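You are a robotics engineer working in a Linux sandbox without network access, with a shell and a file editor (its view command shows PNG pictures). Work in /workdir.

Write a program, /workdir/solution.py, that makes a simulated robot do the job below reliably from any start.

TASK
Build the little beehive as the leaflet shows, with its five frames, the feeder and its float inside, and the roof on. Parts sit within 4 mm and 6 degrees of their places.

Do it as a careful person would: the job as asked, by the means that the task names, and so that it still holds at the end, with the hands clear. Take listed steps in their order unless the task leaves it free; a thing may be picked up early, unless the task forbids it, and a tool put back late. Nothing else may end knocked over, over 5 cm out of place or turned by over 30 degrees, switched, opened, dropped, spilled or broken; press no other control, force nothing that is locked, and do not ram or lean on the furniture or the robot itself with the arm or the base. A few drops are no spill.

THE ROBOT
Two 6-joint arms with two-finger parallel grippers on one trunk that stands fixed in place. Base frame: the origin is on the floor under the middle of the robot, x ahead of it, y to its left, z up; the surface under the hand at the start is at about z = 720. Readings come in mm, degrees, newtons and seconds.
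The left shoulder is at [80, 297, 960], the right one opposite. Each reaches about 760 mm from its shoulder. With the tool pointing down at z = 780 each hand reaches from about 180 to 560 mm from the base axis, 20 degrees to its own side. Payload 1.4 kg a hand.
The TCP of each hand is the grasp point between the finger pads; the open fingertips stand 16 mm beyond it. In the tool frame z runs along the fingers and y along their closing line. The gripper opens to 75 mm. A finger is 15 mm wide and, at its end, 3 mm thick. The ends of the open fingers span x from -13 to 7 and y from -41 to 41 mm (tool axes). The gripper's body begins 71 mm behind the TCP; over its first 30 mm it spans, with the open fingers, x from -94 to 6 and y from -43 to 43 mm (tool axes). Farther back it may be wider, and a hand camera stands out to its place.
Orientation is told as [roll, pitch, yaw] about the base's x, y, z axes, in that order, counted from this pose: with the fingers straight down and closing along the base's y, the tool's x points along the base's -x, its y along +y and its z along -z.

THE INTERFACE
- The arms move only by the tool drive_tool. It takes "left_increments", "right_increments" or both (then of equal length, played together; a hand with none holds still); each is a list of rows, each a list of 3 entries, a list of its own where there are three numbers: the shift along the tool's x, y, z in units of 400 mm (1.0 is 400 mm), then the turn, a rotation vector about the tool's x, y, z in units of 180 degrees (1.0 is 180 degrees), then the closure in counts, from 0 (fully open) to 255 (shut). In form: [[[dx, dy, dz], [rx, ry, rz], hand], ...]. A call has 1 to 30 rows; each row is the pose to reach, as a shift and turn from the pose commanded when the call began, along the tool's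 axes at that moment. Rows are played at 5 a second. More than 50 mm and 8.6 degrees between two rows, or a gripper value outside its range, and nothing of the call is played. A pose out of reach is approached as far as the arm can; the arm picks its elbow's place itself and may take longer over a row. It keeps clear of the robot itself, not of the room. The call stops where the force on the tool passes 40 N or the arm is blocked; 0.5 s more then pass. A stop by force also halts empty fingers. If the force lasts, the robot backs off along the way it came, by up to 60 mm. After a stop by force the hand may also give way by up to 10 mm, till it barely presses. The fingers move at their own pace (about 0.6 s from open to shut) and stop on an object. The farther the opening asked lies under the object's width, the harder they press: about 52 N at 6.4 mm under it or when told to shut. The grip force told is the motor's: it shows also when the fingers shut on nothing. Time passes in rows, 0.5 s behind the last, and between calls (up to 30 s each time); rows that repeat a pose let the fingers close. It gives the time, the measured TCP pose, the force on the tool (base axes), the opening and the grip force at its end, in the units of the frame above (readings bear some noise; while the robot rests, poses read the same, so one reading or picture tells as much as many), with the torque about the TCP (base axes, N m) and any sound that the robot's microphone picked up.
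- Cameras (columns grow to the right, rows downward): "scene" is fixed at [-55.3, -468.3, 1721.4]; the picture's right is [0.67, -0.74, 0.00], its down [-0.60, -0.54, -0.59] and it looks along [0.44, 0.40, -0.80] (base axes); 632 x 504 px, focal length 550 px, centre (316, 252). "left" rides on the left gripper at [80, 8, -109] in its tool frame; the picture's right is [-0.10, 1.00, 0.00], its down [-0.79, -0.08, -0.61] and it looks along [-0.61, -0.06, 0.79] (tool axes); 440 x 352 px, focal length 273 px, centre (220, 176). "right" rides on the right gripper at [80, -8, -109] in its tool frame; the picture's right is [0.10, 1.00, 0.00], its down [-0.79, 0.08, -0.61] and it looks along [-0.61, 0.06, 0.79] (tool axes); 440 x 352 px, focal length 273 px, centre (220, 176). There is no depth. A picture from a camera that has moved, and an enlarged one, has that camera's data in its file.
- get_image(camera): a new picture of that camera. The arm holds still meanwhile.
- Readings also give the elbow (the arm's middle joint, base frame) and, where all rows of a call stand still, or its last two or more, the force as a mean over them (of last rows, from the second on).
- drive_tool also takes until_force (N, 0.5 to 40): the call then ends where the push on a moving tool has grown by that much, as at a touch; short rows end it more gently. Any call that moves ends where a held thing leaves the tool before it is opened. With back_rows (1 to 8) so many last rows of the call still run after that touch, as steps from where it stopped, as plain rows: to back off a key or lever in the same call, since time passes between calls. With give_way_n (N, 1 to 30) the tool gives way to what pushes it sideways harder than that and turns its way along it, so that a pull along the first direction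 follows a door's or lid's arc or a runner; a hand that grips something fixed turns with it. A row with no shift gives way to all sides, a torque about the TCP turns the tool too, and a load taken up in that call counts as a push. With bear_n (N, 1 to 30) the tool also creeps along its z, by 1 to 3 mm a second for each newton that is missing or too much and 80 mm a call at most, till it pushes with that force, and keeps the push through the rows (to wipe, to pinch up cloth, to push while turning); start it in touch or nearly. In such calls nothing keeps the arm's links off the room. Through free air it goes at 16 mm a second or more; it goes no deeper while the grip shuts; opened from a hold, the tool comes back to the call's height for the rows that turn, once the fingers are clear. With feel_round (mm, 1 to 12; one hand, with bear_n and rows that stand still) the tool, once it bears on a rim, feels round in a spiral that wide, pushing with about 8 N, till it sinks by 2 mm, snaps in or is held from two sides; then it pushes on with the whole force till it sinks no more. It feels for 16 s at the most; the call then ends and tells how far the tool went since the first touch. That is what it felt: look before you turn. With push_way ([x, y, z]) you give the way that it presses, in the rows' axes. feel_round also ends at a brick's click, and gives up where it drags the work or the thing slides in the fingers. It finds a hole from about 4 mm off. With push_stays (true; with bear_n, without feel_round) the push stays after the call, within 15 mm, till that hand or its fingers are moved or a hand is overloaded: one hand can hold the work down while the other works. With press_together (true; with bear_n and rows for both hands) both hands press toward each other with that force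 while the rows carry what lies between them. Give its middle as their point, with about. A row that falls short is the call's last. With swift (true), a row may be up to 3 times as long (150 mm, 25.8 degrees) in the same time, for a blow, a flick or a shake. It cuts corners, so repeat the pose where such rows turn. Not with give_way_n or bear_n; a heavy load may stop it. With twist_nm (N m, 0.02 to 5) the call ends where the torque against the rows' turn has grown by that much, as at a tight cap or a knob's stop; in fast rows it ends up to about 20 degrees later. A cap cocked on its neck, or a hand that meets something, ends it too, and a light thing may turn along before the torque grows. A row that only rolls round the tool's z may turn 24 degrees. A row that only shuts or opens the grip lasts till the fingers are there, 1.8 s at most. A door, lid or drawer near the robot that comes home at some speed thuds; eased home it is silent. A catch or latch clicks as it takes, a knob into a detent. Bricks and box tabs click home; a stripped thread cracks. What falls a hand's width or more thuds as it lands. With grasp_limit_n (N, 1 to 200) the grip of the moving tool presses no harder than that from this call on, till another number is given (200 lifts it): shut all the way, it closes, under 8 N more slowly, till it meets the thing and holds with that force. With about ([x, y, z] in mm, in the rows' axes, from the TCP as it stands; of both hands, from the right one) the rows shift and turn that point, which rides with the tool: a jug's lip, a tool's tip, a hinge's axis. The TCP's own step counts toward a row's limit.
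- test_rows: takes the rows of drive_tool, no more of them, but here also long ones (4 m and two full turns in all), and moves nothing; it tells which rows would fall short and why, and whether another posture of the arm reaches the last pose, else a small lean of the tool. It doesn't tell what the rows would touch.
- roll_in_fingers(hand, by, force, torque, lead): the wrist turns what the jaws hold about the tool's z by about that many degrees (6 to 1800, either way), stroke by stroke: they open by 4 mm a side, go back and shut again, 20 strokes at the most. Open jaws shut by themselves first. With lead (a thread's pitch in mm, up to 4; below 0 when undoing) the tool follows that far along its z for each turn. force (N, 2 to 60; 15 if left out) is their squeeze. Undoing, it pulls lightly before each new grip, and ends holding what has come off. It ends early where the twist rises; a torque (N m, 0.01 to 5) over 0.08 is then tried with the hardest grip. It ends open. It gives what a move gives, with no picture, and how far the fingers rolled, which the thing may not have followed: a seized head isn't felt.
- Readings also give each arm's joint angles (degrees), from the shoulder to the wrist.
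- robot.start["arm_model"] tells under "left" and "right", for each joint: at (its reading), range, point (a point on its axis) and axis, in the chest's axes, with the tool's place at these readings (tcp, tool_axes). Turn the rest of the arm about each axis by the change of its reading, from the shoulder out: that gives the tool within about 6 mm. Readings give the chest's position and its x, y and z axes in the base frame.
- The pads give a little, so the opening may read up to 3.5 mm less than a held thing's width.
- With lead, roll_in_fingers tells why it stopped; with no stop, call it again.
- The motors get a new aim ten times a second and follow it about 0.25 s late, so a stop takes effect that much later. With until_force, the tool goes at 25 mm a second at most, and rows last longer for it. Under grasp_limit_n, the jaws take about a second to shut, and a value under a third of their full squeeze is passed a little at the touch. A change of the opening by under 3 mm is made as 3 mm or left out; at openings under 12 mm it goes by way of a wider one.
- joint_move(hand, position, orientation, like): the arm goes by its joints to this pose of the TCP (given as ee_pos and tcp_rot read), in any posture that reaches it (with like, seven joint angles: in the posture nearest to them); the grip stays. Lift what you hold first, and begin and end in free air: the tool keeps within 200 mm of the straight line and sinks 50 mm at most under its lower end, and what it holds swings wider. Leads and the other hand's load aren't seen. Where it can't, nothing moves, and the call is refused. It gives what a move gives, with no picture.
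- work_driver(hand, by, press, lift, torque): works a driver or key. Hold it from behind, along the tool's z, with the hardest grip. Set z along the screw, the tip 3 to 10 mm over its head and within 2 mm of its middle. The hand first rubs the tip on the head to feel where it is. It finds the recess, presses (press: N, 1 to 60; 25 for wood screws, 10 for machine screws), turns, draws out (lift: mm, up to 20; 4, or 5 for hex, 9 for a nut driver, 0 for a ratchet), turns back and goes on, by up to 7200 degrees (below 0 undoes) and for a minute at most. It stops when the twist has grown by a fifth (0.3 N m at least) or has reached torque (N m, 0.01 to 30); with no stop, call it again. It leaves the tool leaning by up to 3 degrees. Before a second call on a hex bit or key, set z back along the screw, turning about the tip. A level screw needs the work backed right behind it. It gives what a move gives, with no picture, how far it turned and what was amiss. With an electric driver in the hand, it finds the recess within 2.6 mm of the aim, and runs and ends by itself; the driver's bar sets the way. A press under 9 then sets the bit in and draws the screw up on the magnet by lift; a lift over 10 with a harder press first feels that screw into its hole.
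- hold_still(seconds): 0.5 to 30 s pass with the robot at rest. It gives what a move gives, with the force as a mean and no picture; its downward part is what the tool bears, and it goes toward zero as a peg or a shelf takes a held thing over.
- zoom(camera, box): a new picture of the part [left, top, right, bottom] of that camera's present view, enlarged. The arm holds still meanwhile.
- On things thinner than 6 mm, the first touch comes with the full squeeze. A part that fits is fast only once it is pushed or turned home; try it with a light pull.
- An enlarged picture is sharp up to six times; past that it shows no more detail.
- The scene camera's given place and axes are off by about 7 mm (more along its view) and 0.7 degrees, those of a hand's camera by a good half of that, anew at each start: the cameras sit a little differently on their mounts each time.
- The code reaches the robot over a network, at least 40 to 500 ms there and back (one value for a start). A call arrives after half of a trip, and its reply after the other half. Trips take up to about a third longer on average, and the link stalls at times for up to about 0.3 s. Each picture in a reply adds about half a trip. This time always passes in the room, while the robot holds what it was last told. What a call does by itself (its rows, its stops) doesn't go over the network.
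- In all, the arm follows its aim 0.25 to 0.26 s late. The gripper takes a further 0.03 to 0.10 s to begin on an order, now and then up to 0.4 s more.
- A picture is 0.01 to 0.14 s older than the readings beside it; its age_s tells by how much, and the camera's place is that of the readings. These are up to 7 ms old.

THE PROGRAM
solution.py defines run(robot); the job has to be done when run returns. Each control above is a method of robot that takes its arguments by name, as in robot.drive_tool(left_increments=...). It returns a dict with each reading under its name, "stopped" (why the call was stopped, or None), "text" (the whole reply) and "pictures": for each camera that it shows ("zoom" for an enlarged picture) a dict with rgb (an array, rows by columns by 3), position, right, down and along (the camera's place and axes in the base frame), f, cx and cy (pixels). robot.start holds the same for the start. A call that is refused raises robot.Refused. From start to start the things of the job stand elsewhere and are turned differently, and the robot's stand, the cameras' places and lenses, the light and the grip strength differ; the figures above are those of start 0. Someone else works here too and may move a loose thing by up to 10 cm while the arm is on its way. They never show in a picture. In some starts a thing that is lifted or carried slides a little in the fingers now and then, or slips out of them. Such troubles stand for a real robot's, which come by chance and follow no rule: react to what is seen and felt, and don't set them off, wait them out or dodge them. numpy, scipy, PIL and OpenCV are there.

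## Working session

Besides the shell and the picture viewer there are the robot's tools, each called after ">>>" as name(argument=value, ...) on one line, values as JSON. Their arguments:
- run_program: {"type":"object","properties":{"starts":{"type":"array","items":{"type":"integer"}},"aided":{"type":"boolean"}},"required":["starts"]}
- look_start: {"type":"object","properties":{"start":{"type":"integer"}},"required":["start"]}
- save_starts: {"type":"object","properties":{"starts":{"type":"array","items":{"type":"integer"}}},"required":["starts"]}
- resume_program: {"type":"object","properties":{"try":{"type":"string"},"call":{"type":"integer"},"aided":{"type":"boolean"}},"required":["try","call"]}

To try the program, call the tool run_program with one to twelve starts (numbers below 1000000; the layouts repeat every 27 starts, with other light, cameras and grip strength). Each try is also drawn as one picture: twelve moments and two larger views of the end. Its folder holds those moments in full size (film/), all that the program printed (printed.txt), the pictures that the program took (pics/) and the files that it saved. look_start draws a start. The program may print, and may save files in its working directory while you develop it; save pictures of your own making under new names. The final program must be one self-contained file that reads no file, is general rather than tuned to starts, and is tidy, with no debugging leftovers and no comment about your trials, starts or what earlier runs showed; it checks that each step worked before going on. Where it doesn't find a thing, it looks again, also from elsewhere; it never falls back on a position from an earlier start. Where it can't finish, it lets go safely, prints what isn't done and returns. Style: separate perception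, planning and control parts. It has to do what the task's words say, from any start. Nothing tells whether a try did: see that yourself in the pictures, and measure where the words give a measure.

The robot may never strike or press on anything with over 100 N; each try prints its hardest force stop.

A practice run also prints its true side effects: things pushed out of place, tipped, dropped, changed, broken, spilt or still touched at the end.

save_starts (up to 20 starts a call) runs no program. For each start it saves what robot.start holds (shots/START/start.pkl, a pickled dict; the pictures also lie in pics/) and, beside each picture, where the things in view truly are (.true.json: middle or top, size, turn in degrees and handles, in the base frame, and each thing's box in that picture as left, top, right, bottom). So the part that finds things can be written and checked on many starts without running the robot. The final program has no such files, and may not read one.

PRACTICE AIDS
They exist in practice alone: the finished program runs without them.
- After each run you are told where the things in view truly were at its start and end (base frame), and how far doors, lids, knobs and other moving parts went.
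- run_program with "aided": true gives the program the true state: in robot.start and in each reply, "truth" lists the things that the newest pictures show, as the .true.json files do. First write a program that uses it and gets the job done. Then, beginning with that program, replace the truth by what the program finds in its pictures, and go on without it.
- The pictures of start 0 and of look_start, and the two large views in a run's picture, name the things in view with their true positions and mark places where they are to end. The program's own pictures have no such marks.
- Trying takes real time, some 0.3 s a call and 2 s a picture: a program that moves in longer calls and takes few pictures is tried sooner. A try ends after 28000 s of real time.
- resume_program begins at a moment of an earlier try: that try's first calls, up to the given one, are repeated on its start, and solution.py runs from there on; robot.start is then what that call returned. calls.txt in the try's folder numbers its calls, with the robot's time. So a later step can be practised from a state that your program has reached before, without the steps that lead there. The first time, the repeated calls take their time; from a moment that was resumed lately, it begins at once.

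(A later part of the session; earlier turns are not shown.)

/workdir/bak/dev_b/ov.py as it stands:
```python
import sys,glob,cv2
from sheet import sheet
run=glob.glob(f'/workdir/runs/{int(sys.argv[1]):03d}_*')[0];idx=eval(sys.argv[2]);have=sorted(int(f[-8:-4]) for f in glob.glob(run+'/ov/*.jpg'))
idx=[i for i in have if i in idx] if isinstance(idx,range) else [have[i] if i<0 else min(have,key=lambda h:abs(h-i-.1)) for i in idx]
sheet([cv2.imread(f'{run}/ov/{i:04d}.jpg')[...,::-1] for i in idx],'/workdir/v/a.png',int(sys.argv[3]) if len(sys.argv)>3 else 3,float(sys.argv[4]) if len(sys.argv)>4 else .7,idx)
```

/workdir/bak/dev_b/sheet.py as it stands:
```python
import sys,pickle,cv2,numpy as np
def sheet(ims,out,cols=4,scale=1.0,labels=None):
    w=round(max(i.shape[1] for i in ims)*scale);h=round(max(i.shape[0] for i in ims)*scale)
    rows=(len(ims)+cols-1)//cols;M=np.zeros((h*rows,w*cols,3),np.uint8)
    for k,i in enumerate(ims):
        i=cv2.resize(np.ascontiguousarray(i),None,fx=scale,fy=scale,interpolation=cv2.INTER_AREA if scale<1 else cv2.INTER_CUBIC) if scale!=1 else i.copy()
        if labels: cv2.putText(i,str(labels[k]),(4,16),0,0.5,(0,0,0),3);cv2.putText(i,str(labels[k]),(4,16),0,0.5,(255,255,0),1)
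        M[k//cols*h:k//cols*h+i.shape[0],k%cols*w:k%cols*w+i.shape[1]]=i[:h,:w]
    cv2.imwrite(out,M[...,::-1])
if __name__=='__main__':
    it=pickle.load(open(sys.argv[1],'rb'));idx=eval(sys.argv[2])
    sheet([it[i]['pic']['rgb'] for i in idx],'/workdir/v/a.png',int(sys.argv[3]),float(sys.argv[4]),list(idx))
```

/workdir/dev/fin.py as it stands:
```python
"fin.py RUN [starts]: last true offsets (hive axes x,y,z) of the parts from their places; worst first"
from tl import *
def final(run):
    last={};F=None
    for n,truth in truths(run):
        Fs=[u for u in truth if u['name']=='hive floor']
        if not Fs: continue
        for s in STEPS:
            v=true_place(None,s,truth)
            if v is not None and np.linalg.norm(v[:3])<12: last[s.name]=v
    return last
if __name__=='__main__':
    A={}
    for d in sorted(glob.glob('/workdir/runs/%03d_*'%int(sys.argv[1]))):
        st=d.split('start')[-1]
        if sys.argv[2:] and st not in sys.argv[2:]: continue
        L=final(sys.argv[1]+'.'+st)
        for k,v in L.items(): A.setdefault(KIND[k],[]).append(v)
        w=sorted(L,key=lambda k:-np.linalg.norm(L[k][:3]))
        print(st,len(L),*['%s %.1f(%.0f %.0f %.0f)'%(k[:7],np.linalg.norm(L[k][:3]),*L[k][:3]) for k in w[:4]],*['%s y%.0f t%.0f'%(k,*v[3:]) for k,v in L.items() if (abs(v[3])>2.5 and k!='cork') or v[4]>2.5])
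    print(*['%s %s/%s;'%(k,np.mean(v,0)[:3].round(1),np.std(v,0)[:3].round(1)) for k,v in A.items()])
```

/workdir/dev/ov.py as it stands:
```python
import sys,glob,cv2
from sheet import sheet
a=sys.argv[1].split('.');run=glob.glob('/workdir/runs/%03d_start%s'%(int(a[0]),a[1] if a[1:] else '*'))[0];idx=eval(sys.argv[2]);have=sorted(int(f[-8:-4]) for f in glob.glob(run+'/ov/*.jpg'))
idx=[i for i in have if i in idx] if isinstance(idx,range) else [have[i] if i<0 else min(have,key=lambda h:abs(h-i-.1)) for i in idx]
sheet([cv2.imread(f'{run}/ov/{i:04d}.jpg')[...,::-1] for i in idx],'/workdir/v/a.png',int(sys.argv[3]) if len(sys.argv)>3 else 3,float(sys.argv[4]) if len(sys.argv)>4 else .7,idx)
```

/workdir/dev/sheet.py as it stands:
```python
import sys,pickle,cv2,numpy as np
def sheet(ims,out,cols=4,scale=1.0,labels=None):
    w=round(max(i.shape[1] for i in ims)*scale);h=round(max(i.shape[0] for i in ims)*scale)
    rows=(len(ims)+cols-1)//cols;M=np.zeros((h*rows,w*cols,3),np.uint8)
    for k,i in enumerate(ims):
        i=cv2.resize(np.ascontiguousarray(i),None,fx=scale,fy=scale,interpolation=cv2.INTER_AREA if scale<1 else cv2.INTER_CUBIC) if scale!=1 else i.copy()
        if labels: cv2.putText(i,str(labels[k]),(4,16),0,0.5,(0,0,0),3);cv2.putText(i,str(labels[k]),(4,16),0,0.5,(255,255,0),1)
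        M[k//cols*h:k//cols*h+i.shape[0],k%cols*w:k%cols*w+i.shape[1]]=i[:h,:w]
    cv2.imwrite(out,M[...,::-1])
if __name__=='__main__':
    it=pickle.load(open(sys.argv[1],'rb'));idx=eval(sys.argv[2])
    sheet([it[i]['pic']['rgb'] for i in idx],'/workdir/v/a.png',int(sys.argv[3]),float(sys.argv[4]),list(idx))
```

>>> run_program(starts=[193,194,195,197,199,200,201,220,221,222,223,224], aided=true)

```text
start 193: the program ran to its end; ended at 932 s after 695 calls; force stops 0; side effects: none; picture: runs/051_start193/film.png
truly, at the start (base frame, mm): hive floor middle [420.0, 146.0, 785.0], turned -95.0 degrees; hive end wall middle [425.0, 530.0, 785.0], turned -90.0 degrees; hive end wall middle [425.0, 493.0, 785.0], turned -90.0 degrees; hive front wall middle [425.0, 450.0, 785.0], turned 0.0 degrees; hive back wall middle [425.0, 397.0, 785.0], turned 0.0 degrees; notched runner middle [425.0, 353.0, 743.0], turned 0.0 degrees; notched runner middle [425.0, 320.0, 743.0], turned 0.0 degrees; comb frame middle [455.0, -22.0, 774.0], turned -90.0 degrees; comb frame middle [455.0, -62.0, 774.0], turned -90.0 degrees; comb frame middle [455.0, -102.0, 774.0], turned -90.0 degrees; comb frame middle [455.0, -142.0, 774.0], turned -90.0 degrees; comb frame middle [455.0, -182.0, 774.0], turned -90.0 degrees; syrup feeder middle [455.0, -222.0, 774.0], turned -90.0 degrees; feeder float middle [279.0, -66.0, 726.0], turned 123.0 degrees; entrance block middle [241.0, 377.0, 735.0], turned -153.0 degrees; crown board middle [478.0, 719.0, 734.0], turned 161.0 degrees
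truly, at the end (base frame, mm): hive floor middle [411.0, 147.0, 785.0], turned -93.0 degrees; hive end wall middle [425.0, 40.0, 792.0], turned -93.0 degrees; hive front wall middle [361.0, 150.0, 792.0], turned 87.0 degrees; entrance block middle [343.0, 150.0, 750.0], turned 87.0 degrees; crown board middle [431.0, 146.0, 859.0], turned 87.0 degrees; feed hole cork middle [431.0, 146.0, 858.0], turned -159.0 degrees; hive roof middle [430.0, 147.0, 867.0], turned -93.0 degrees
669 the roof has caught on something
done

start 194: the program ran to its end; ended at 1151 s after 755 calls; force stops 0; side effects: none; picture: runs/051_start194/film.png
truly, at the start (base frame, mm): hive floor middle [293.0, 14.0, 785.0], turned -86.0 degrees; hive end wall middle [375.0, 380.0, 785.0], turned -90.0 degrees; hive end wall middle [375.0, 343.0, 785.0], turned -90.0 degrees; hive front wall middle [375.0, 299.0, 785.0], turned 0.0 degrees; hive back wall middle [375.0, 246.0, 785.0], turned 0.0 degrees; comb frame middle [405.0, -172.0, 774.0], turned -90.0 degrees; comb frame middle [405.0, -212.0, 774.0], turned -90.0 degrees; comb frame middle [405.0, -252.0, 774.0], turned -90.0 degrees; comb frame middle [405.0, -292.0, 774.0], turned -90.0 degrees; comb frame middle [405.0, -332.0, 774.0], turned -90.0 degrees; syrup feeder middle [405.0, -372.0, 774.0], turned -90.0 degrees; feeder float middle [247.0, -292.0, 726.0], turned -180.0 degrees; entrance block middle [193.0, 360.0, 735.0], turned -31.0 degrees; crown board middle [442.0, 559.0, 734.0], turned -117.0 degrees; feed hole cork middle [489.0, -77.0, 732.0], turned -171.0 degrees; hive roof middle [446.0, -584.0, 754.0], turned -170.0 degrees
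truly, at the end (base frame, mm): hive floor middle [325.0, 13.0, 785.0], turned -165.0 degrees; hive front wall middle [313.0, 61.0, 792.0], turned 15.0 degrees; comb frame middle [346.0, -1.0, 794.0], turned 15.0 degrees; entrance block middle [308.0, 78.0, 750.0], turned 15.0 degrees; crown board middle [331.0, -5.0, 859.0], turned -165.0 degrees; feed hole cork middle [331.0, -5.0, 858.0], turned -64.0 degrees; hive roof middle [331.0, -4.0, 867.0], turned -164.0 degrees
done

start 195: the program ran to its end; ended at 1114 s after 756 calls; force stops 0; side effects: none; picture: runs/051_start195/film.png
truly, at the start (base frame, mm): hive floor middle [373.0, 181.0, 785.0], turned -91.0 degrees; hive end wall middle [375.0, 580.0, 785.0], turned -90.0 degrees; hive end wall middle [375.0, 543.0, 785.0], turned -90.0 degrees; hive front wall middle [375.0, 500.0, 785.0], turned 0.0 degrees; hive back wall middle [375.0, 447.0, 785.0], turned 0.0 degrees; notched runner middle [375.0, 403.0, 743.0], turned 0.0 degrees; notched runner middle [375.0, 370.0, 743.0], turned 0.0 degrees; comb frame middle [405.0, 28.0, 774.0], turned -90.0 degrees; comb frame middle [405.0, -12.0, 774.0], turned -90.0 degrees; comb frame middle [405.0, -52.0, 774.0], turned -90.0 degrees; comb frame middle [405.0, -92.0, 774.0], turned -90.0 degrees; comb frame middle [405.0, -132.0, 774.0], turned -90.0 degrees; syrup feeder middle [405.0, -172.0, 774.0], turned -90.0 degrees; feeder float middle [211.0, -1.0, 726.0], turned 29.0 degrees; entrance block middle [187.0, 105.0, 735.0], turned 57.0 degrees; crown board middle [370.0, 747.0, 734.0], turned 31.0 degrees
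truly, at the end (base frame, mm): hive floor middle [320.0, 219.0, 785.0], turned -142.0 degrees; hive end wall middle [249.0, 138.0, 792.0], turned -142.0 degrees; hive back wall middle [375.0, 150.0, 792.0], turned -142.0 degrees; crown board middle [331.0, 205.0, 859.0], turned -142.0 degrees; feed hole cork middle [332.0, 205.0, 858.0], turned 8.0 degrees; hive roof middle [331.0, 206.0, 867.0], turned 39.0 degrees
done

start 197: the program ran to its end; ended at 1522 s after 798 calls; force stops 0; side effects: none; picture: runs/051_start197/film.png
truly, at the start (base frame, mm): hive floor middle [400.0, 50.0, 785.0], turned -100.0 degrees; hive end wall middle [375.0, 430.0, 785.0], turned -90.0 degrees; hive end wall middle [375.0, 393.0, 785.0], turned -90.0 degrees; hive front wall middle [375.0, 350.0, 785.0], turned 0.0 degrees; hive back wall middle [375.0, 297.0, 785.0], turned 0.0 degrees; notched runner middle [375.0, 253.0, 743.0], turned 0.0 degrees; notched runner middle [375.0, 220.0, 743.0], turned 0.0 degrees; comb frame middle [405.0, -122.0, 774.0], turned -90.0 degrees; comb frame middle [405.0, -162.0, 774.0], turned -90.0 degrees; comb frame middle [405.0, -202.0, 774.0], turned -90.0 degrees; comb frame middle [405.0, -242.0, 774.0], turned -90.0 degrees; comb frame middle [405.0, -282.0, 774.0], turned -90.0 degrees; syrup feeder middle [405.0, -322.0, 774.0], turned -90.0 degrees; feeder float middle [216.0, -296.0, 726.0], turned -119.0 degrees; entrance block middle [187.0, 229.0, 735.0], turned 114.0 degrees; crown board middle [373.0, 632.0, 734.0], turned 35.0 degrees
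truly, at the end (base frame, mm): hive floor middle [393.0, 51.0, 785.0], turned -99.0 degrees; hive front wall middle [343.0, 60.0, 792.0], turned 81.0 degrees; entrance block middle [326.0, 63.0, 750.0], turned 81.0 degrees; crown board middle [412.0, 48.0, 859.0], turned -99.0 degrees; feed hole cork middle [412.0, 48.0, 858.0], turned 15.0 degrees; hive roof middle [413.0, 49.0, 867.0], turned -99.0 degrees
done

start 199: the program ran to its end; ended at 1221 s after 964 calls; force stops 0; side effects: none; picture: runs/051_start199/film.png
truly, at the start (base frame, mm): hive floor middle [520.0, 43.0, 785.0], turned -83.0 degrees; hive end wall middle [525.0, 430.0, 785.0], turned -90.0 degrees; hive end wall middle [525.0, 393.0, 785.0], turned -90.0 degrees; hive front wall middle [525.0, 350.0, 785.0], turned 0.0 degrees; hive back wall middle [525.0, 297.0, 785.0], turned 0.0 degrees; notched runner middle [525.0, 253.0, 743.0], turned 0.0 degrees; notched runner middle [525.0, 220.0, 743.0], turned 0.0 degrees; comb frame middle [555.0, -122.0, 774.0], turned -90.0 degrees; comb frame middle [555.0, -162.0, 774.0], turned -90.0 degrees; comb frame middle [555.0, -202.0, 774.0], turned -90.0 degrees; comb frame middle [555.0, -242.0, 774.0], turned -90.0 degrees; comb frame middle [555.0, -282.0, 774.0], turned -90.0 degrees; syrup feeder middle [555.0, -322.0, 774.0], turned -90.0 degrees; feeder float middle [335.0, -220.0, 726.0], turned -25.0 degrees; entrance block middle [320.0, 325.0, 735.0], turned 88.0 degrees; crown board middle [456.0, 599.0, 734.0], turned 8.0 degrees
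truly, at the end (base frame, mm): 
done

start 200: the program ran to its end; ended at 1425 s after 821 calls; force stops 0; side effects: none; picture: runs/051_start200/film.png
truly, at the start (base frame, mm): hive floor middle [451.0, 100.0, 785.0], turned -95.0 degrees; hive end wall middle [475.0, 480.0, 785.0], turned -90.0 degrees; hive end wall middle [475.0, 443.0, 785.0], turned -90.0 degrees; hive front wall middle [475.0, 399.0, 785.0], turned 0.0 degrees; hive back wall middle [475.0, 346.0, 785.0], turned 0.0 degrees; notched runner middle [475.0, 303.0, 743.0], turned 0.0 degrees; notched runner middle [475.0, 270.0, 743.0], turned 0.0 degrees; comb frame middle [505.0, -72.0, 774.0], turned -90.0 degrees; comb frame middle [505.0, -112.0, 774.0], turned -90.0 degrees; comb frame middle [505.0, -152.0, 774.0], turned -90.0 degrees; comb frame middle [505.0, -192.0, 774.0], turned -90.0 degrees; comb frame middle [505.0, -232.0, 774.0], turned -90.0 degrees; syrup feeder middle [505.0, -272.0, 774.0], turned -90.0 degrees; feeder float middle [378.0, -124.0, 726.0], turned -169.0 degrees; entrance block middle [276.0, 157.0, 735.0], turned 50.0 degrees; crown board middle [458.0, 654.0, 734.0], turned 38.0 degrees
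truly, at the end (base frame, mm): hive floor middle [409.0, 91.0, 785.0], turned -94.0 degrees; hive end wall middle [437.0, 196.0, 792.0], turned -94.0 degrees; hive front wall middle [359.0, 95.0, 792.0], turned 86.0 degrees; entrance block middle [341.0, 96.0, 750.0], turned 86.0 degrees; crown board middle [428.0, 89.0, 859.0], turned -95.0 degrees; feed hole cork middle [428.0, 89.0, 858.0], turned 66.0 degrees; hive roof middle [428.0, 91.0, 867.0], turned -94.0 degrees
done

start 201: the program ran to its end; ended at 927 s after 742 calls; force stops 0; side effects: none; picture: runs/051_start201/film.png
truly, at the start (base frame, mm): hive floor middle [371.0, 152.0, 785.0], turned -18.0 degrees; hive end wall middle [425.0, 530.0, 785.0], turned -90.0 degrees; hive end wall middle [425.0, 493.0, 785.0], turned -90.0 degrees; hive front wall middle [425.0, 450.0, 785.0], turned 0.0 degrees; hive back wall middle [425.0, 397.0, 785.0], turned 0.0 degrees; notched runner middle [425.0, 353.0, 743.0], turned 0.0 degrees; notched runner middle [425.0, 320.0, 743.0], turned 0.0 degrees; comb frame middle [455.0, -22.0, 774.0], turned -90.0 degrees; comb frame middle [455.0, -62.0, 774.0], turned -90.0 degrees; comb frame middle [455.0, -102.0, 774.0], turned -90.0 degrees; comb frame middle [455.0, -142.0, 774.0], turned -90.0 degrees; comb frame middle [455.0, -182.0, 774.0], turned -90.0 degrees; syrup feeder middle [455.0, -222.0, 774.0], turned -90.0 degrees; feeder float middle [319.0, -146.0, 726.0], turned -91.0 degrees; entrance block middle [255.0, 539.0, 735.0], turned 88.0 degrees; crown board middle [414.0, 719.0, 734.0], turned 64.0 degrees
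truly, at the end (base frame, mm): hive floor middle [321.0, 170.0, 785.0], turned -148.0 degrees; hive end wall middle [241.0, 98.0, 792.0], turned -148.0 degrees; crown board middle [331.0, 154.0, 859.0], turned -149.0 degrees; feed hole cork middle [331.0, 154.0, 858.0], turned 30.0 degrees; hive roof middle [331.0, 154.0, 867.0], turned 32.0 degrees
done

start 220: the program ran to its end; ended at 1197 s after 781 calls; force stops 0; side effects: none; picture: runs/051_start220/film.png
truly, at the start (base frame, mm): hive floor middle [420.0, 146.0, 785.0], turned -95.0 degrees; hive end wall middle [425.0, 530.0, 785.0], turned -90.0 degrees; hive end wall middle [425.0, 493.0, 785.0], turned -90.0 degrees; hive front wall middle [425.0, 450.0, 785.0], turned 0.0 degrees; hive back wall middle [425.0, 397.0, 785.0], turned 0.0 degrees; notched runner middle [425.0, 353.0, 743.0], turned 0.0 degrees; notched runner middle [425.0, 320.0, 743.0], turned 0.0 degrees; comb frame middle [455.0, -22.0, 774.0], turned -90.0 degrees; comb frame middle [455.0, -62.0, 774.0], turned -90.0 degrees; comb frame middle [455.0, -102.0, 774.0], turned -90.0 degrees; comb frame middle [455.0, -142.0, 774.0], turned -90.0 degrees; comb frame middle [455.0, -182.0, 774.0], turned -90.0 degrees; syrup feeder middle [455.0, -222.0, 774.0], turned -90.0 degrees; feeder float middle [279.0, -66.0, 726.0], turned 123.0 degrees; entrance block middle [241.0, 377.0, 735.0], turned -153.0 degrees; crown board middle [478.0, 719.0, 734.0], turned 161.0 degrees
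truly, at the end (base frame, mm): hive floor middle [376.0, 138.0, 785.0], turned -95.0 degrees; hive end wall middle [388.0, 31.0, 792.0], turned -95.0 degrees; hive front wall middle [326.0, 142.0, 792.0], turned 85.0 degrees; entrance block middle [308.0, 143.0, 750.0], turned 86.0 degrees; crown board middle [396.0, 137.0, 859.0], turned 86.0 degrees; feed hole cork middle [395.0, 137.0, 858.0], turned -158.0 degrees; hive roof middle [396.0, 138.0, 867.0], turned -94.0 degrees
done

start 221: the program ran to its end; ended at 1107 s after 747 calls; force stops 0; side effects: none; picture: runs/051_start221/film.png
truly, at the start (base frame, mm): hive floor middle [293.0, 14.0, 785.0], turned -86.0 degrees; hive end wall middle [375.0, 380.0, 785.0], turned -90.0 degrees; hive end wall middle [375.0, 343.0, 785.0], turned -90.0 degrees; hive front wall middle [375.0, 299.0, 785.0], turned 0.0 degrees; hive back wall middle [375.0, 246.0, 785.0], turned 0.0 degrees; notched runner middle [375.0, 203.0, 743.0], turned 0.0 degrees; notched runner middle [375.0, 170.0, 743.0], turned 0.0 degrees; comb frame middle [405.0, -172.0, 774.0], turned -90.0 degrees; comb frame middle [405.0, -212.0, 774.0], turned -90.0 degrees; comb frame middle [405.0, -252.0, 774.0], turned -90.0 degrees; comb frame middle [405.0, -292.0, 774.0], turned -90.0 degrees; comb frame middle [405.0, -332.0, 774.0], turned -90.0 degrees; syrup feeder middle [405.0, -372.0, 774.0], turned -90.0 degrees; feeder float middle [247.0, -292.0, 726.0], turned -180.0 degrees; entrance block middle [193.0, 360.0, 735.0], turned -31.0 degrees; crown board middle [442.0, 559.0, 734.0], turned -117.0 degrees
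truly, at the end (base frame, mm): hive floor middle [321.0, 23.0, 785.0], turned -166.0 degrees; hive front wall middle [309.0, 72.0, 792.0], turned 14.0 degrees; hive back wall middle [343.0, -63.0, 792.0], turned -166.0 degrees; comb frame middle [341.0, 8.0, 794.0], turned 14.0 degrees; entrance block middle [304.0, 89.0, 750.0], turned 14.0 degrees; crown board middle [325.0, 4.0, 859.0], turned -166.0 degrees; feed hole cork middle [326.0, 4.0, 858.0], turned -67.0 degrees; hive roof middle [326.0, 5.0, 867.0], turned -166.0 degrees
90 the floor has been moved
done

start 222: the program ran to its end; ended at 1006 s after 763 calls; force stops 0; side effects: none; picture: runs/051_start222/film.png
truly, at the start (base frame, mm): hive floor middle [373.0, 181.0, 785.0], turned -91.0 degrees; hive end wall middle [375.0, 580.0, 785.0], turned -90.0 degrees; hive end wall middle [375.0, 543.0, 785.0], turned -90.0 degrees; hive front wall middle [375.0, 500.0, 785.0], turned 0.0 degrees; hive back wall middle [375.0, 447.0, 785.0], turned 0.0 degrees; notched runner middle [375.0, 403.0, 743.0], turned 0.0 degrees; notched runner middle [375.0, 370.0, 743.0], turned 0.0 degrees; comb frame middle [405.0, 28.0, 774.0], turned -90.0 degrees; comb frame middle [405.0, -12.0, 774.0], turned -90.0 degrees; comb frame middle [405.0, -52.0, 774.0], turned -90.0 degrees; comb frame middle [405.0, -92.0, 774.0], turned -90.0 degrees; comb frame middle [405.0, -132.0, 774.0], turned -90.0 degrees; syrup feeder middle [405.0, -172.0, 774.0], turned -90.0 degrees; feeder float middle [211.0, -1.0, 726.0], turned 29.0 degrees; entrance block middle [187.0, 105.0, 735.0], turned 57.0 degrees; crown board middle [370.0, 747.0, 734.0], turned 31.0 degrees
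truly, at the end (base frame, mm): hive floor middle [327.0, 208.0, 785.0], turned -141.0 degrees; hive front wall middle [296.0, 247.0, 792.0], turned 39.0 degrees; entrance block middle [284.0, 261.0, 750.0], turned -141.0 degrees; hive roof middle [339.0, 193.0, 867.0], turned 38.0 degrees
87 the floor has been moved
done

start 223: the program ran to its end; ended at 1156 s after 900 calls; force stops 0; side effects: none; picture: runs/051_start223/film.png
truly, at the start (base frame, mm): hive floor middle [465.0, -10.0, 785.0], turned 178.0 degrees; hive end wall middle [475.0, 380.0, 785.0], turned -90.0 degrees; hive end wall middle [475.0, 343.0, 785.0], turned -90.0 degrees; hive front wall middle [475.0, 299.0, 785.0], turned 0.0 degrees; hive back wall middle [475.0, 246.0, 785.0], turned 0.0 degrees; notched runner middle [475.0, 203.0, 743.0], turned 0.0 degrees; notched runner middle [475.0, 170.0, 743.0], turned 0.0 degrees; comb frame middle [505.0, -172.0, 774.0], turned -90.0 degrees; comb frame middle [505.0, -212.0, 774.0], turned -90.0 degrees; comb frame middle [505.0, -252.0, 774.0], turned -90.0 degrees; comb frame middle [505.0, -292.0, 774.0], turned -90.0 degrees; comb frame middle [505.0, -332.0, 774.0], turned -90.0 degrees; syrup feeder middle [505.0, -372.0, 774.0], turned -90.0 degrees; feeder float middle [285.0, 4.0, 726.0], turned -7.0 degrees; entrance block middle [296.0, 374.0, 735.0], turned 107.0 degrees; crown board middle [500.0, 566.0, 734.0], turned -52.0 degrees
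truly, at the end (base frame, mm): hive floor middle [331.0, 24.0, 785.0], turned -171.0 degrees; hive end wall middle [230.0, -12.0, 792.0], turned -171.0 degrees; hive front wall middle [324.0, 73.0, 792.0], turned 9.0 degrees; comb frame middle [350.0, 8.0, 794.0], turned 9.0 degrees; crown board middle [335.0, 5.0, 859.0], turned -171.0 degrees; feed hole cork middle [496.0, -215.0, 747.0], turned -41.0 degrees; hive roof middle [335.0, 5.0, 867.0], turned -170.0 degrees
97 the fingers didn't shut on the floor
100 the floor has been moved
done

start 224: the program ran to its end; ended at 760 s after 509 calls; force stops 0; side effects: none; picture: runs/051_start224/film.png
truly, at the start (base frame, mm): hive floor middle [400.0, 49.0, 785.0], turned -100.0 degrees; hive end wall middle [375.0, 430.0, 785.0], turned -90.0 degrees; hive end wall middle [375.0, 393.0, 785.0], turned -90.0 degrees; hive front wall middle [375.0, 349.0, 785.0], turned 0.0 degrees; hive back wall middle [375.0, 296.0, 785.0], turned 0.0 degrees; notched runner middle [375.0, 253.0, 743.0], turned 0.0 degrees; notched runner middle [375.0, 220.0, 743.0], turned 0.0 degrees; comb frame middle [405.0, -122.0, 774.0], turned -90.0 degrees; comb frame middle [405.0, -162.0, 774.0], turned -90.0 degrees; comb frame middle [405.0, -202.0, 774.0], turned -90.0 degrees; comb frame middle [405.0, -242.0, 774.0], turned -90.0 degrees; comb frame middle [405.0, -282.0, 774.0], turned -90.0 degrees; syrup feeder middle [405.0, -322.0, 774.0], turned -90.0 degrees; crown board middle [373.0, 632.0, 734.0], turned 35.0 degrees; hive roof middle [261.0, -518.0, 754.0], turned 100.0 degrees; leaflet middle [656.0, -44.0, 853.0], turned -85.0 degrees
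truly, at the end (base frame, mm): hive floor middle [395.0, 43.0, 785.0], turned -100.0 degrees; hive end wall middle [433.0, 145.0, 792.0], turned -100.0 degrees; hive end wall middle [396.0, -65.0, 792.0], turned -100.0 degrees; hive front wall middle [345.0, 51.0, 792.0], turned 80.0 degrees; hive back wall middle [482.0, 27.0, 792.0], turned -100.0 degrees; notched runner middle [378.0, 263.0, 740.0], turned -6.0 degrees; notched runner middle [475.0, 28.0, 828.0], turned -100.0 degrees; comb frame middle [405.0, -122.0, 774.0], turned -90.0 degrees; comb frame middle [405.0, -162.0, 774.0], turned -90.0 degrees; comb frame middle [405.0, -202.0, 774.0], turned -90.0 degrees; comb frame middle [405.0, -242.0, 774.0], turned -90.0 degrees; comb frame middle [405.0, -282.0, 774.0], turned -90.0 degrees; syrup feeder middle [405.0, -322.0, 774.0], turned -90.0 degrees; entrance block middle [328.0, 55.0, 750.0], turned 80.0 degrees; crown board middle [313.0, 665.0, 734.0], turned 35.0 degrees; hive roof middle [261.0, -518.0, 754.0], turned 100.0 degrees
434 the runner 2 has slipped out of the fingers
447 the fingers didn't shut on the runner 2
458 the fingers didn't shut on the runner 2
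469 the fingers didn't shut on the runner 2
478 the fingers didn't shut on the runner 2
487 the fingers didn't shut on the runner 2
496 the fingers didn't shut on the runner 2
505 the fingers didn't shut on the runner 2
506 FAILED runner 2 Trouble("the runner 2 isn't in its place")
```

```bash
cd /workdir/dev; OMP_NUM_THREADS=1 python3 fin.py 51; grep -n "cork" ../runs/051_start223/log.txt; tail -60 ../runs/051_start223/log.txt
```

```text
193 15 frame 1 2.6(1 2 1) frame 2 2.3(1 2 1) end wal 1.8(1 1 -0) frame 3 1.8(-0 1 1) runner 2 y0 t4
194 15 frame 5 2.5(-2 1 0) back wa 2.2(-2 -0 -0) end wal 2.2(-0 2 -0) entranc 2.2(-0 2 0)
195 15 runner  1.8(-2 -1 0) frame 1 1.5(-1 0 0) feeder 1.4(-0 -1 0) float 1.4(-1 1 -0)
197 15 entranc 1.9(-1 1 0) runner  1.6(1 -1 0) frame 1 1.4(-0 1 0) back wa 1.4(1 -1 -0)
199 15 end wal 2.4(-0 2 -0) end wal 2.1(-0 -2 -0) entranc 1.7(1 2 0) crown b 1.7(-1 -1 0)
200 15 float 2.2(-1 -2 -0) back wa 1.9(2 -1 -0) end wal 1.7(-0 -2 -0) runner  1.7(1 -1 0)
201 15 end wal 2.3(1 2 -0) frame 1 1.4(-1 1 0) frame 3 1.2(-1 0 0) runner  1.2(-1 -0 0) runner 1 y0 t3
220 15 end wal 2.3(-1 2 -0) float 2.0(-2 1 -0) end wal 1.7(0 2 -0) frame 3 1.7(0 2 0)
221 16 entranc 1.3(1 1 0) runner  1.2(-1 -1 0) frame 2 1.0(-1 -0 0) frame 4 1.0(-1 0 0)
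222 16 end wal 2.1(1 2 -0) frame 1 1.8(-1 1 0) frame 3 1.5(-1 1 0) frame 5 1.3(-0 1 0)
223 15 frame 5 1.9(-1 1 0) float 1.8(-1 2 -0) entranc 1.7(-1 2 0) front w 1.4(-1 1 -0)
224 6 runner  2.2(1 -2 0) entranc 1.3(-0 1 0) end wal 1.0(-1 1 -0) front w 0.8(1 0 -0) runner 1 y0 t6
end wall [-0.   0.7 -0.2]/[0.5 1.2 0. ]; back wall [ 0.1 -0.4 -0.2]/[1.1 0.3 0. ]; front wall [-0.4  0.5 -0.2]/[0.5 0.4 0. ]; entrance block [-0.   1.3  0.3]/[0.6 0.3 0. ]; runner [-0.4 -0.1  0.1]/[0.9 0.8 0. ]; frame [-0.6  0.3  0.4]/[0.6 0.7 0.3]; feeder [-0.5 -0.1  0.3]/[0.5 0.8 0.3]; float [-0.7  0.  -0. ]/[0.6 1.  0. ]; crown board [-0.3  0.   0.3]/[0.7 0.6 0. ]; cork [-0.5  0.6  0.5]/[0.2 0.1 0. ];
263:776 == cork t=2012
264:776 plan cork right 23
266:784 reach cork 0.1 -0.3 1.1 -0.1 -0.0 0.2
273:816 choose cork 0.90/70 0.90/67
275:816 TRUE cork None
736 placed -0.6 -1.0 1.4 -0.5 0.2 -0.5
736 TRUE float -0.9 1.6 -0.0 -1.0 0.0
736 == crown board t=1920
736 site 1 331.6 7.3 -170.9 []
736 plan crown board left 94
737 watch right 0.34 best 0.33 scene 0.95
743 reach crown board 0.9 -0.2 0.1 0.0 -0.2 -0.2
746 in hand 13.7 0.4 -0.0 0.8 0.0 -0.4 -0.1
754 align 1.0 1.0 0.3 0.1 -0.3 0.0 0.26
757 align 1.2 0.5 -0.5 -0.0 -0.4 0.1 0.26
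760 align -0.7 -1.6 1.4 -0.1 -0.1 -0.2 0.27
763 align -1.9 -0.7 -0.6 -0.1 0.0 -0.3 0.26
766 align 0.6 0.8 0.1 0.1 0.5 0.2 0.26
769 pushed 1.3 0.4 -0.1 -0.1 0.0 0.1
772 down 1.3 0.5 0.0 -0.1 -0.0 0.1
776 choose crown board 0.90/694 0.90/690
776 placed 1.2 0.4 -0.1 -0.1 -0.0 0.3
776 TRUE crown board -1.0 0.3 0.3 0.0 0.0
776 == cork t=2012
776 plan cork right 23
778 watch left 1.02 best 1.02 scene 1.29
784 reach cork 0.1 -0.3 1.1 -0.1 -0.0 0.2
787 in hand 32.4 1.5 -0.0 1.8 -0.0 -1.2 0.0
796 align 0.6 -2.4 0.4 -0.3 -0.3 -0.2 0.29
800 align 0.8 -1.4 -0.5 -0.1 -0.3 -0.1 0.25
804 align 0.6 -0.2 0.4 0.1 -0.2 -0.1 0.23
808 pushed -0.4 -1.0 2.7 -0.2 -0.1 -0.1
812 down -0.7 -0.6 0.6 -0.7 0.2 -0.1
816 choose cork 0.90/70 0.90/67
816 placed 2.2 1.6 -0.6 -0.4 -0.1 -0.0
816 TRUE cork None
816 plan crown board left 14
818 watch right 0.39 best 0.37 scene 0.75
824 reach crown board 0.5 0.1 -1.8 -0.3 -0.1 0.0
826 reach crown board 0.7 0.5 -0.2 -0.3 -0.1 0.0
829 in hand 13.7 1.2 -0.0 0.3 -0.1 0.1 -0.1
837 align -0.4 -1.6 1.0 -0.1 0.0 -0.0 0.23
840 align -0.7 -1.0 1.1 -0.1 0.0 -0.0 0.23
843 pushed -0.5 0.1 0.2 -0.1 -0.1 0.0
846 down 0.7 -0.3 0.2 -0.1 -0.0 0.2
850 choose crown board 0.88/867 0.88/866
850 placed 0.7 -0.5 0.2 -0.1 -0.0 0.4
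850 == roof t=2174
850 plan roof right 15
852 watch left 0.36 best 0.34 scene 0.52
858 reach roof -1.0 0.5 -3.6 -0.2 0.0 0.1
860 reach roof 0.6 2.1 -0.8 -0.3 -0.1 0.2
862 reach roof 0.7 0.5 0.2 0.0 0.1 -0.1
865 in hand 17.8 0.3 0.2 0.9 0.2 0.2 -0.1
874 align -0.2 0.6 0.2 0.2 -0.3 0.1 0.34
877 pushed 0.0 1.1 17.5 0.2 -0.2 0.2
880 moved roof 1 0.62/440 -> 0.87/446
880 align -0.4 -0.1 -4.2 0.2 0.2 -0.2 0.62
883 align 1.3 0.9 -1.3 0.5 -0.2 -0.2 0.55
886 align 1.7 0.4 -2.8 0.2 -0.1 0.1 0.51
889 align 0.4 -0.5 0.2 0.1 0.1 0.1 0.47
892 down -0.1 -0.6 0.8 -0.1 0.3 0.1
896 choose roof 0.88/693 0.88/694
896 placed -0.2 -0.4 0.6 0.2 0.2 0.3
896 TRUE roof None
```

View /workdir/runs/051_start223/film.png

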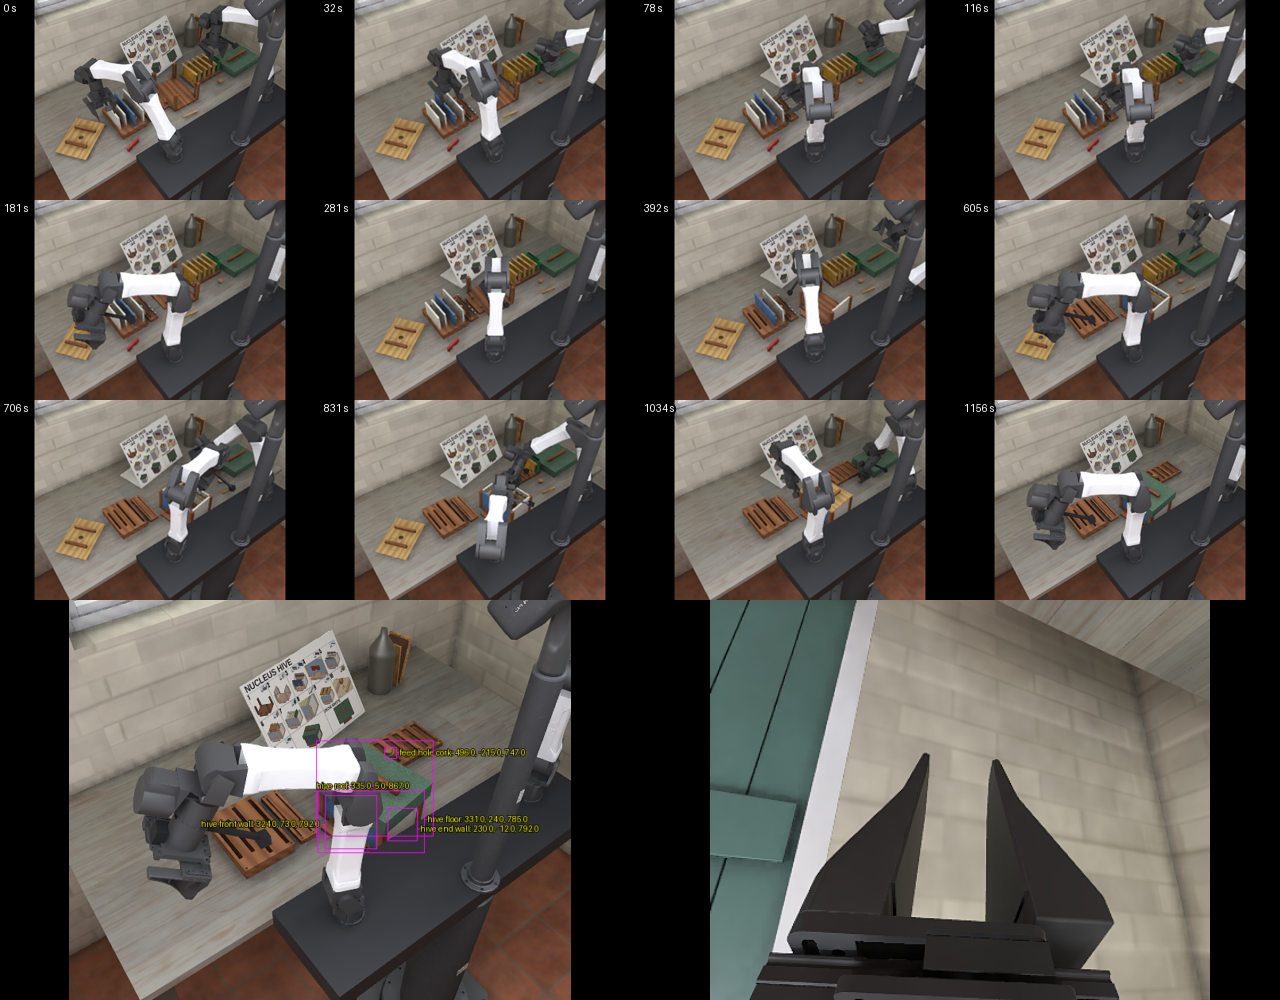

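```bash
cd /workdir/dev; sed -n '/^80[0-9] /,$p' ../runs/051_start223/looks.txt | cut -c1-220 | head -110; OMP_NUM_THREADS=1 python3 ov.py 51.223 "[809,810,811,814,815,816,821,823,825,829,833,834,835,848,849,850]" 4 0.6
```

```text
800 scene camera 3462 frame rack:0.94/16 floor:0.90/46 crown board:0.92/170
801 drive right 4 [333.9, 1.0, 886.4] [0.6, -0.2, 0.8] 32.4  []
802 right camera 273 crown board:0.88/272 cork:0.83/39
803 left camera 997 crown board:0.89/383 cork:0.79/31
804 scene camera 3462 frame rack:0.94/16 floor:0.89/45 crown board:0.92/169
805 drive right 4 [333.2, 0.6, 876.1] [0.0, 0.4, 1.8] 32.4  []
806 right camera 273 crown board:0.87/305 cork:0.85/31
807 left camera 998 crown board:0.90/381 cork:0.85/32
808 scene camera 3462 frame rack:0.94/12 floor:0.88/52 crown board:0.92/172
809 drive right 2 [332.5, 1.7, 873.5] [-1.2, -0.6, 5.4] 32.4  []
810 right camera 273 crown board:0.87/300 cork:0.89/28
811 left camera 996 crown board:0.90/377 cork:0.84/32
812 scene camera 3462 frame rack:0.94/12 floor:0.90/51 crown board:0.92/170
813 drive right 11 [331.8, -4.1, 908.6] [0.0, 0.1, -2.4] 42.2  []
814 right camera 273 wall rack:0.81/17 crown board:0.90/267 cork:0.93/27
815 left camera 995 crown board:0.90/408 cork:0.88/41
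816 scene camera 3462 frame rack:0.94/27 floor:0.88/54 crown board:0.92/167
817 drive right 3 [331.3, -3.1, 910.4] [2.3, 1.0, -0.2] 74.9  []
818 drive right 7 [162.7, -118.1, 1031.1] [0.8, 1.1, 1.0] 74.9  []
819 drive left 3 [272.9, 183.7, 1060.7] [0.0, -0.2, -0.5] 34.3  []
820 drive left 12 [281.2, -6.2, 924.5] [2.5, -2.2, 1.7] 34.3  []
821 left camera 273 frame rack:0.87/22 roof:0.90/32 crown board:0.87/228 cork:0.88/30
822 drive left 2 [281.8, -3.0, 910.6] [-0.6, -0.7, 1.6] 34.3  []
823 drive left 5 [282.3, -2.2, 885.0] [-0.9, 1.7, 1.7] 34.3  []
824 left camera 273 roof:0.81/21 crown board:0.83/214 cork:0.88/30
825 drive left 4 [282.7, -2.8, 883.7] [0.8, -0.2, 0.7] 34.3  []
826 left camera 273 roof:0.81/24 crown board:0.83/242 cork:0.89/30
827 drive left 3 [282.7, -2.7, 883.0] [-1.6, 1.5, 1.1] 13.7  []
828 drive left 9 [281.1, -0.9, 920.7] [0.9, -0.9, -4.2] 13.7  []
829 left camera 273 roof:0.66/13 crown board:0.80/200 cork:0.45/31
830 drive left 1 [277.5, -0.8, 901.8] [-2.1, 1.8, -0.6] 13.7  []
831 drive left 2 [276.4, -3.3, 898.8] [-0.5, 3.7, -2.2] 13.7  []
832 left camera 273 roof:0.86/21 crown board:0.81/199 cork:0.37/31
833 right camera 422 wall rack:0.89/34 back wall:0.88/50 end wall 1:0.81/54 floor:0.84/110 crown board:0.87/348 cork:0.61/12
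834 scene camera 2223 front wall:0.84/12 end wall 1:0.82/40 runner rack:0.90/48 frame rack:0.92/48 floor:0.88/175 crown board:0.87/186
835 drive left 4 [278.2, -4.7, 892.2] [0.2, -0.2, -1.0] 13.7  []
836 left camera 273 roof:0.91/19 crown board:0.79/199 cork:0.43/31
837 right camera 426 wall rack:0.90/41 back wall:0.88/25 end wall 1:0.78/35 floor:0.83/98 crown board:0.86/340 cork:0.51/12
838 drive left 4 [278.0, -4.2, 892.5] [1.0, -0.6, -0.3] 13.7  []
839 left camera 273 roof:0.91/20 crown board:0.82/201 cork:0.52/31
840 right camera 425 wall rack:0.90/39 back wall:0.87/26 end wall 1:0.81/35 floor:0.83/96 crown board:0.86/342 cork:0.65/12
841 drive left 4 [278.7, -2.8, 883.0] [-2.7, 1.7, 2.5] 13.7  []
842 left camera 273 roof:0.90/20 crown board:0.81/199 cork:0.46/31
843 right camera 428 wall rack:0.91/43 back wall:0.85/27 floor:0.87/87 crown board:0.90/326 cork:0.50/14
844 drive left 1 [280.1, -3.0, 882.8] [-3.9, 1.9, 2.6] 13.7  []
845 left camera 273 roof:0.82/21 crown board:0.83/200 cork:0.42/31
846 right camera 430 wall rack:0.92/43 back wall:0.87/25 floor:0.83/89 crown board:0.91/328 cork:0.45/14
847 drive left 11 [282.3, -1.5, 920.5] [-0.9, -0.9, -1.6] 23.5  []
848 left camera 273 frame rack:0.80/20 roof:0.91/30 crown board:0.83/277 cork:0.36/27
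849 right camera 429 wall rack:0.87/55 back wall:0.87/24 floor:0.83/88 crown board:0.91/367 cork:0.41/19
850 scene camera 2240 runner rack:0.89/49 frame rack:0.92/49 floor:0.90/152 crown board:0.91/217
851 drive left 3 [282.7, -0.8, 921.3] [1.3, -1.5, -0.4] 74.9  []
852 drive left 7 [190.9, 160.1, 1053.6] [0.4, 1.0, -1.1] 74.9  []
853 drive right 3 [162.5, -118.6, 1030.9] [1.2, 0.8, 0.4] 37.9  []
854 drive right 25 [451.3, -535.3, 831.2] [-4.6, 1.0, 1.7] 37.9  []
855 right camera 273 roof:0.91/180
856 drive right 2 [454.6, -532.2, 815.9] [0.3, -0.7, 0.9] 37.9  []
857 drive right 5 [455.6, -531.3, 792.0] [-0.5, -0.4, 1.3] 37.9  []
858 right camera 273 roof:0.90/159
859 drive right 4 [456.0, -533.9, 788.7] [0.4, 1.0, 0.8] 37.9  []
860 right camera 273 roof:0.89/156
861 drive right 4 [454.1, -534.7, 787.9] [-1.5, 1.4, 1.1] 37.9  []
862 right camera 273 roof:0.90/157
863 drive right 3 [453.9, -534.6, 787.4] [-0.9, 0.3, 1.9] 17.8  []
864 drive right 9 [448.7, -530.7, 819.6] [-0.6, -1.1, -5.6] 17.8  []
865 right camera 273 roof:0.88/138
866 drive right 30 [352.8, -34.0, 996.6] [2.3, 2.6, -2.7] 17.8  []
867 drive right 3 [322.0, 0.9, 945.1] [-0.7, -0.1, -1.6] 17.8  []
868 drive right 3 [325.7, 3.3, 945.0] [0.9, 3.1, -2.9] 17.8  []
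869 right camera 273 roof:0.87/142
870 left camera 374 floor:0.85/60 roof:0.87/322 crown board:0.80/90
871 scene camera 2011 wall rack:0.85/12 runner rack:0.88/56 frame rack:0.93/32 floor:0.87/149 roof:0.87/189 crown board:0.80/41
872 drive right 4 [327.8, 5.8, 929.3] [1.3, 2.3, -2.3] 17.8  []
873 right camera 273 roof:0.88/141
874 left camera 377 floor:0.85/55 roof:0.88/312
875 drive right 4 [327.2, 5.9, 920.2] [-0.1, -0.9, -1.8] 17.8  []
876 right camera 273 roof:0.87/142
877 left camera 379 floor:0.86/48 roof:0.87/303
878 drive right 4 [328.8, 7.2, 908.2] [0.4, -0.3, 4.9] 17.8  []
879 right camera 273 wall rack:0.62/7 roof:0.85/152
880 left camera 381 frame rack:0.60/11 floor:0.85/35 roof:0.88/294
881 drive right 4 [328.7, 5.9, 911.4] [1.2, 0.1, -2.4] 17.8  []
882 right camera 273 wall rack:0.61/8 roof:0.83/152
883 left camera 382 frame rack:0.50/6 floor:0.81/34 roof:0.89/299
884 drive right 4 [328.1, 6.1, 910.4] [1.5, 3.0, -2.8] 17.8  []
885 right camera 273 wall rack:0.54/8 roof:0.84/154
886 left camera 382 frame rack:0.58/9 floor:0.85/34 roof:0.88/295
887 drive right 4 [329.8, 6.7, 913.6] [1.5, 2.2, -2.3] 17.8  []
888 right camera 273 roof:0.84/152
889 left camera 381 frame rack:0.40/6 floor:0.81/38 roof:0.88/298
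890 drive right 2 [330.1, 6.0, 909.3] [-1.1, 0.6, -2.3] 17.8  []
891 right camera 273 roof:0.84/153
892 left camera 382 frame rack:0.65/11 floor:0.83/36 roof:0.87/294
893 drive right 11 [329.4, 7.7, 951.1] [1.3, 0.5, -2.6] 27.8  []
894 right camera 273 wall rack:0.93/17 roof:0.87/157
895 left camera 382 frame rack:0.67/14 floor:0.84/32 roof:0.88/325
896 scene camera 2055 wall rack:0.88/16 runner rack:0.89/58 frame rack:0.93/32 floor:0.88/91 roof:0.89/212
897 drive left 4 [191.7, 160.6, 1091.9] [-0.1, -0.2, -3.3] 74.9  []
898 drive left 29 [158.5, 593.6, 1123.4] [-0.1, -2.6, -4.4] 74.9  []
899 drive right 4 [330.8, 8.2, 992.7] [-0.8, -0.7, -1.6] 27.8  []
900 drive right 28 [163.6, -581.7, 1116.4] [-0.1, 1.8, -3.0] 27.8  []
```

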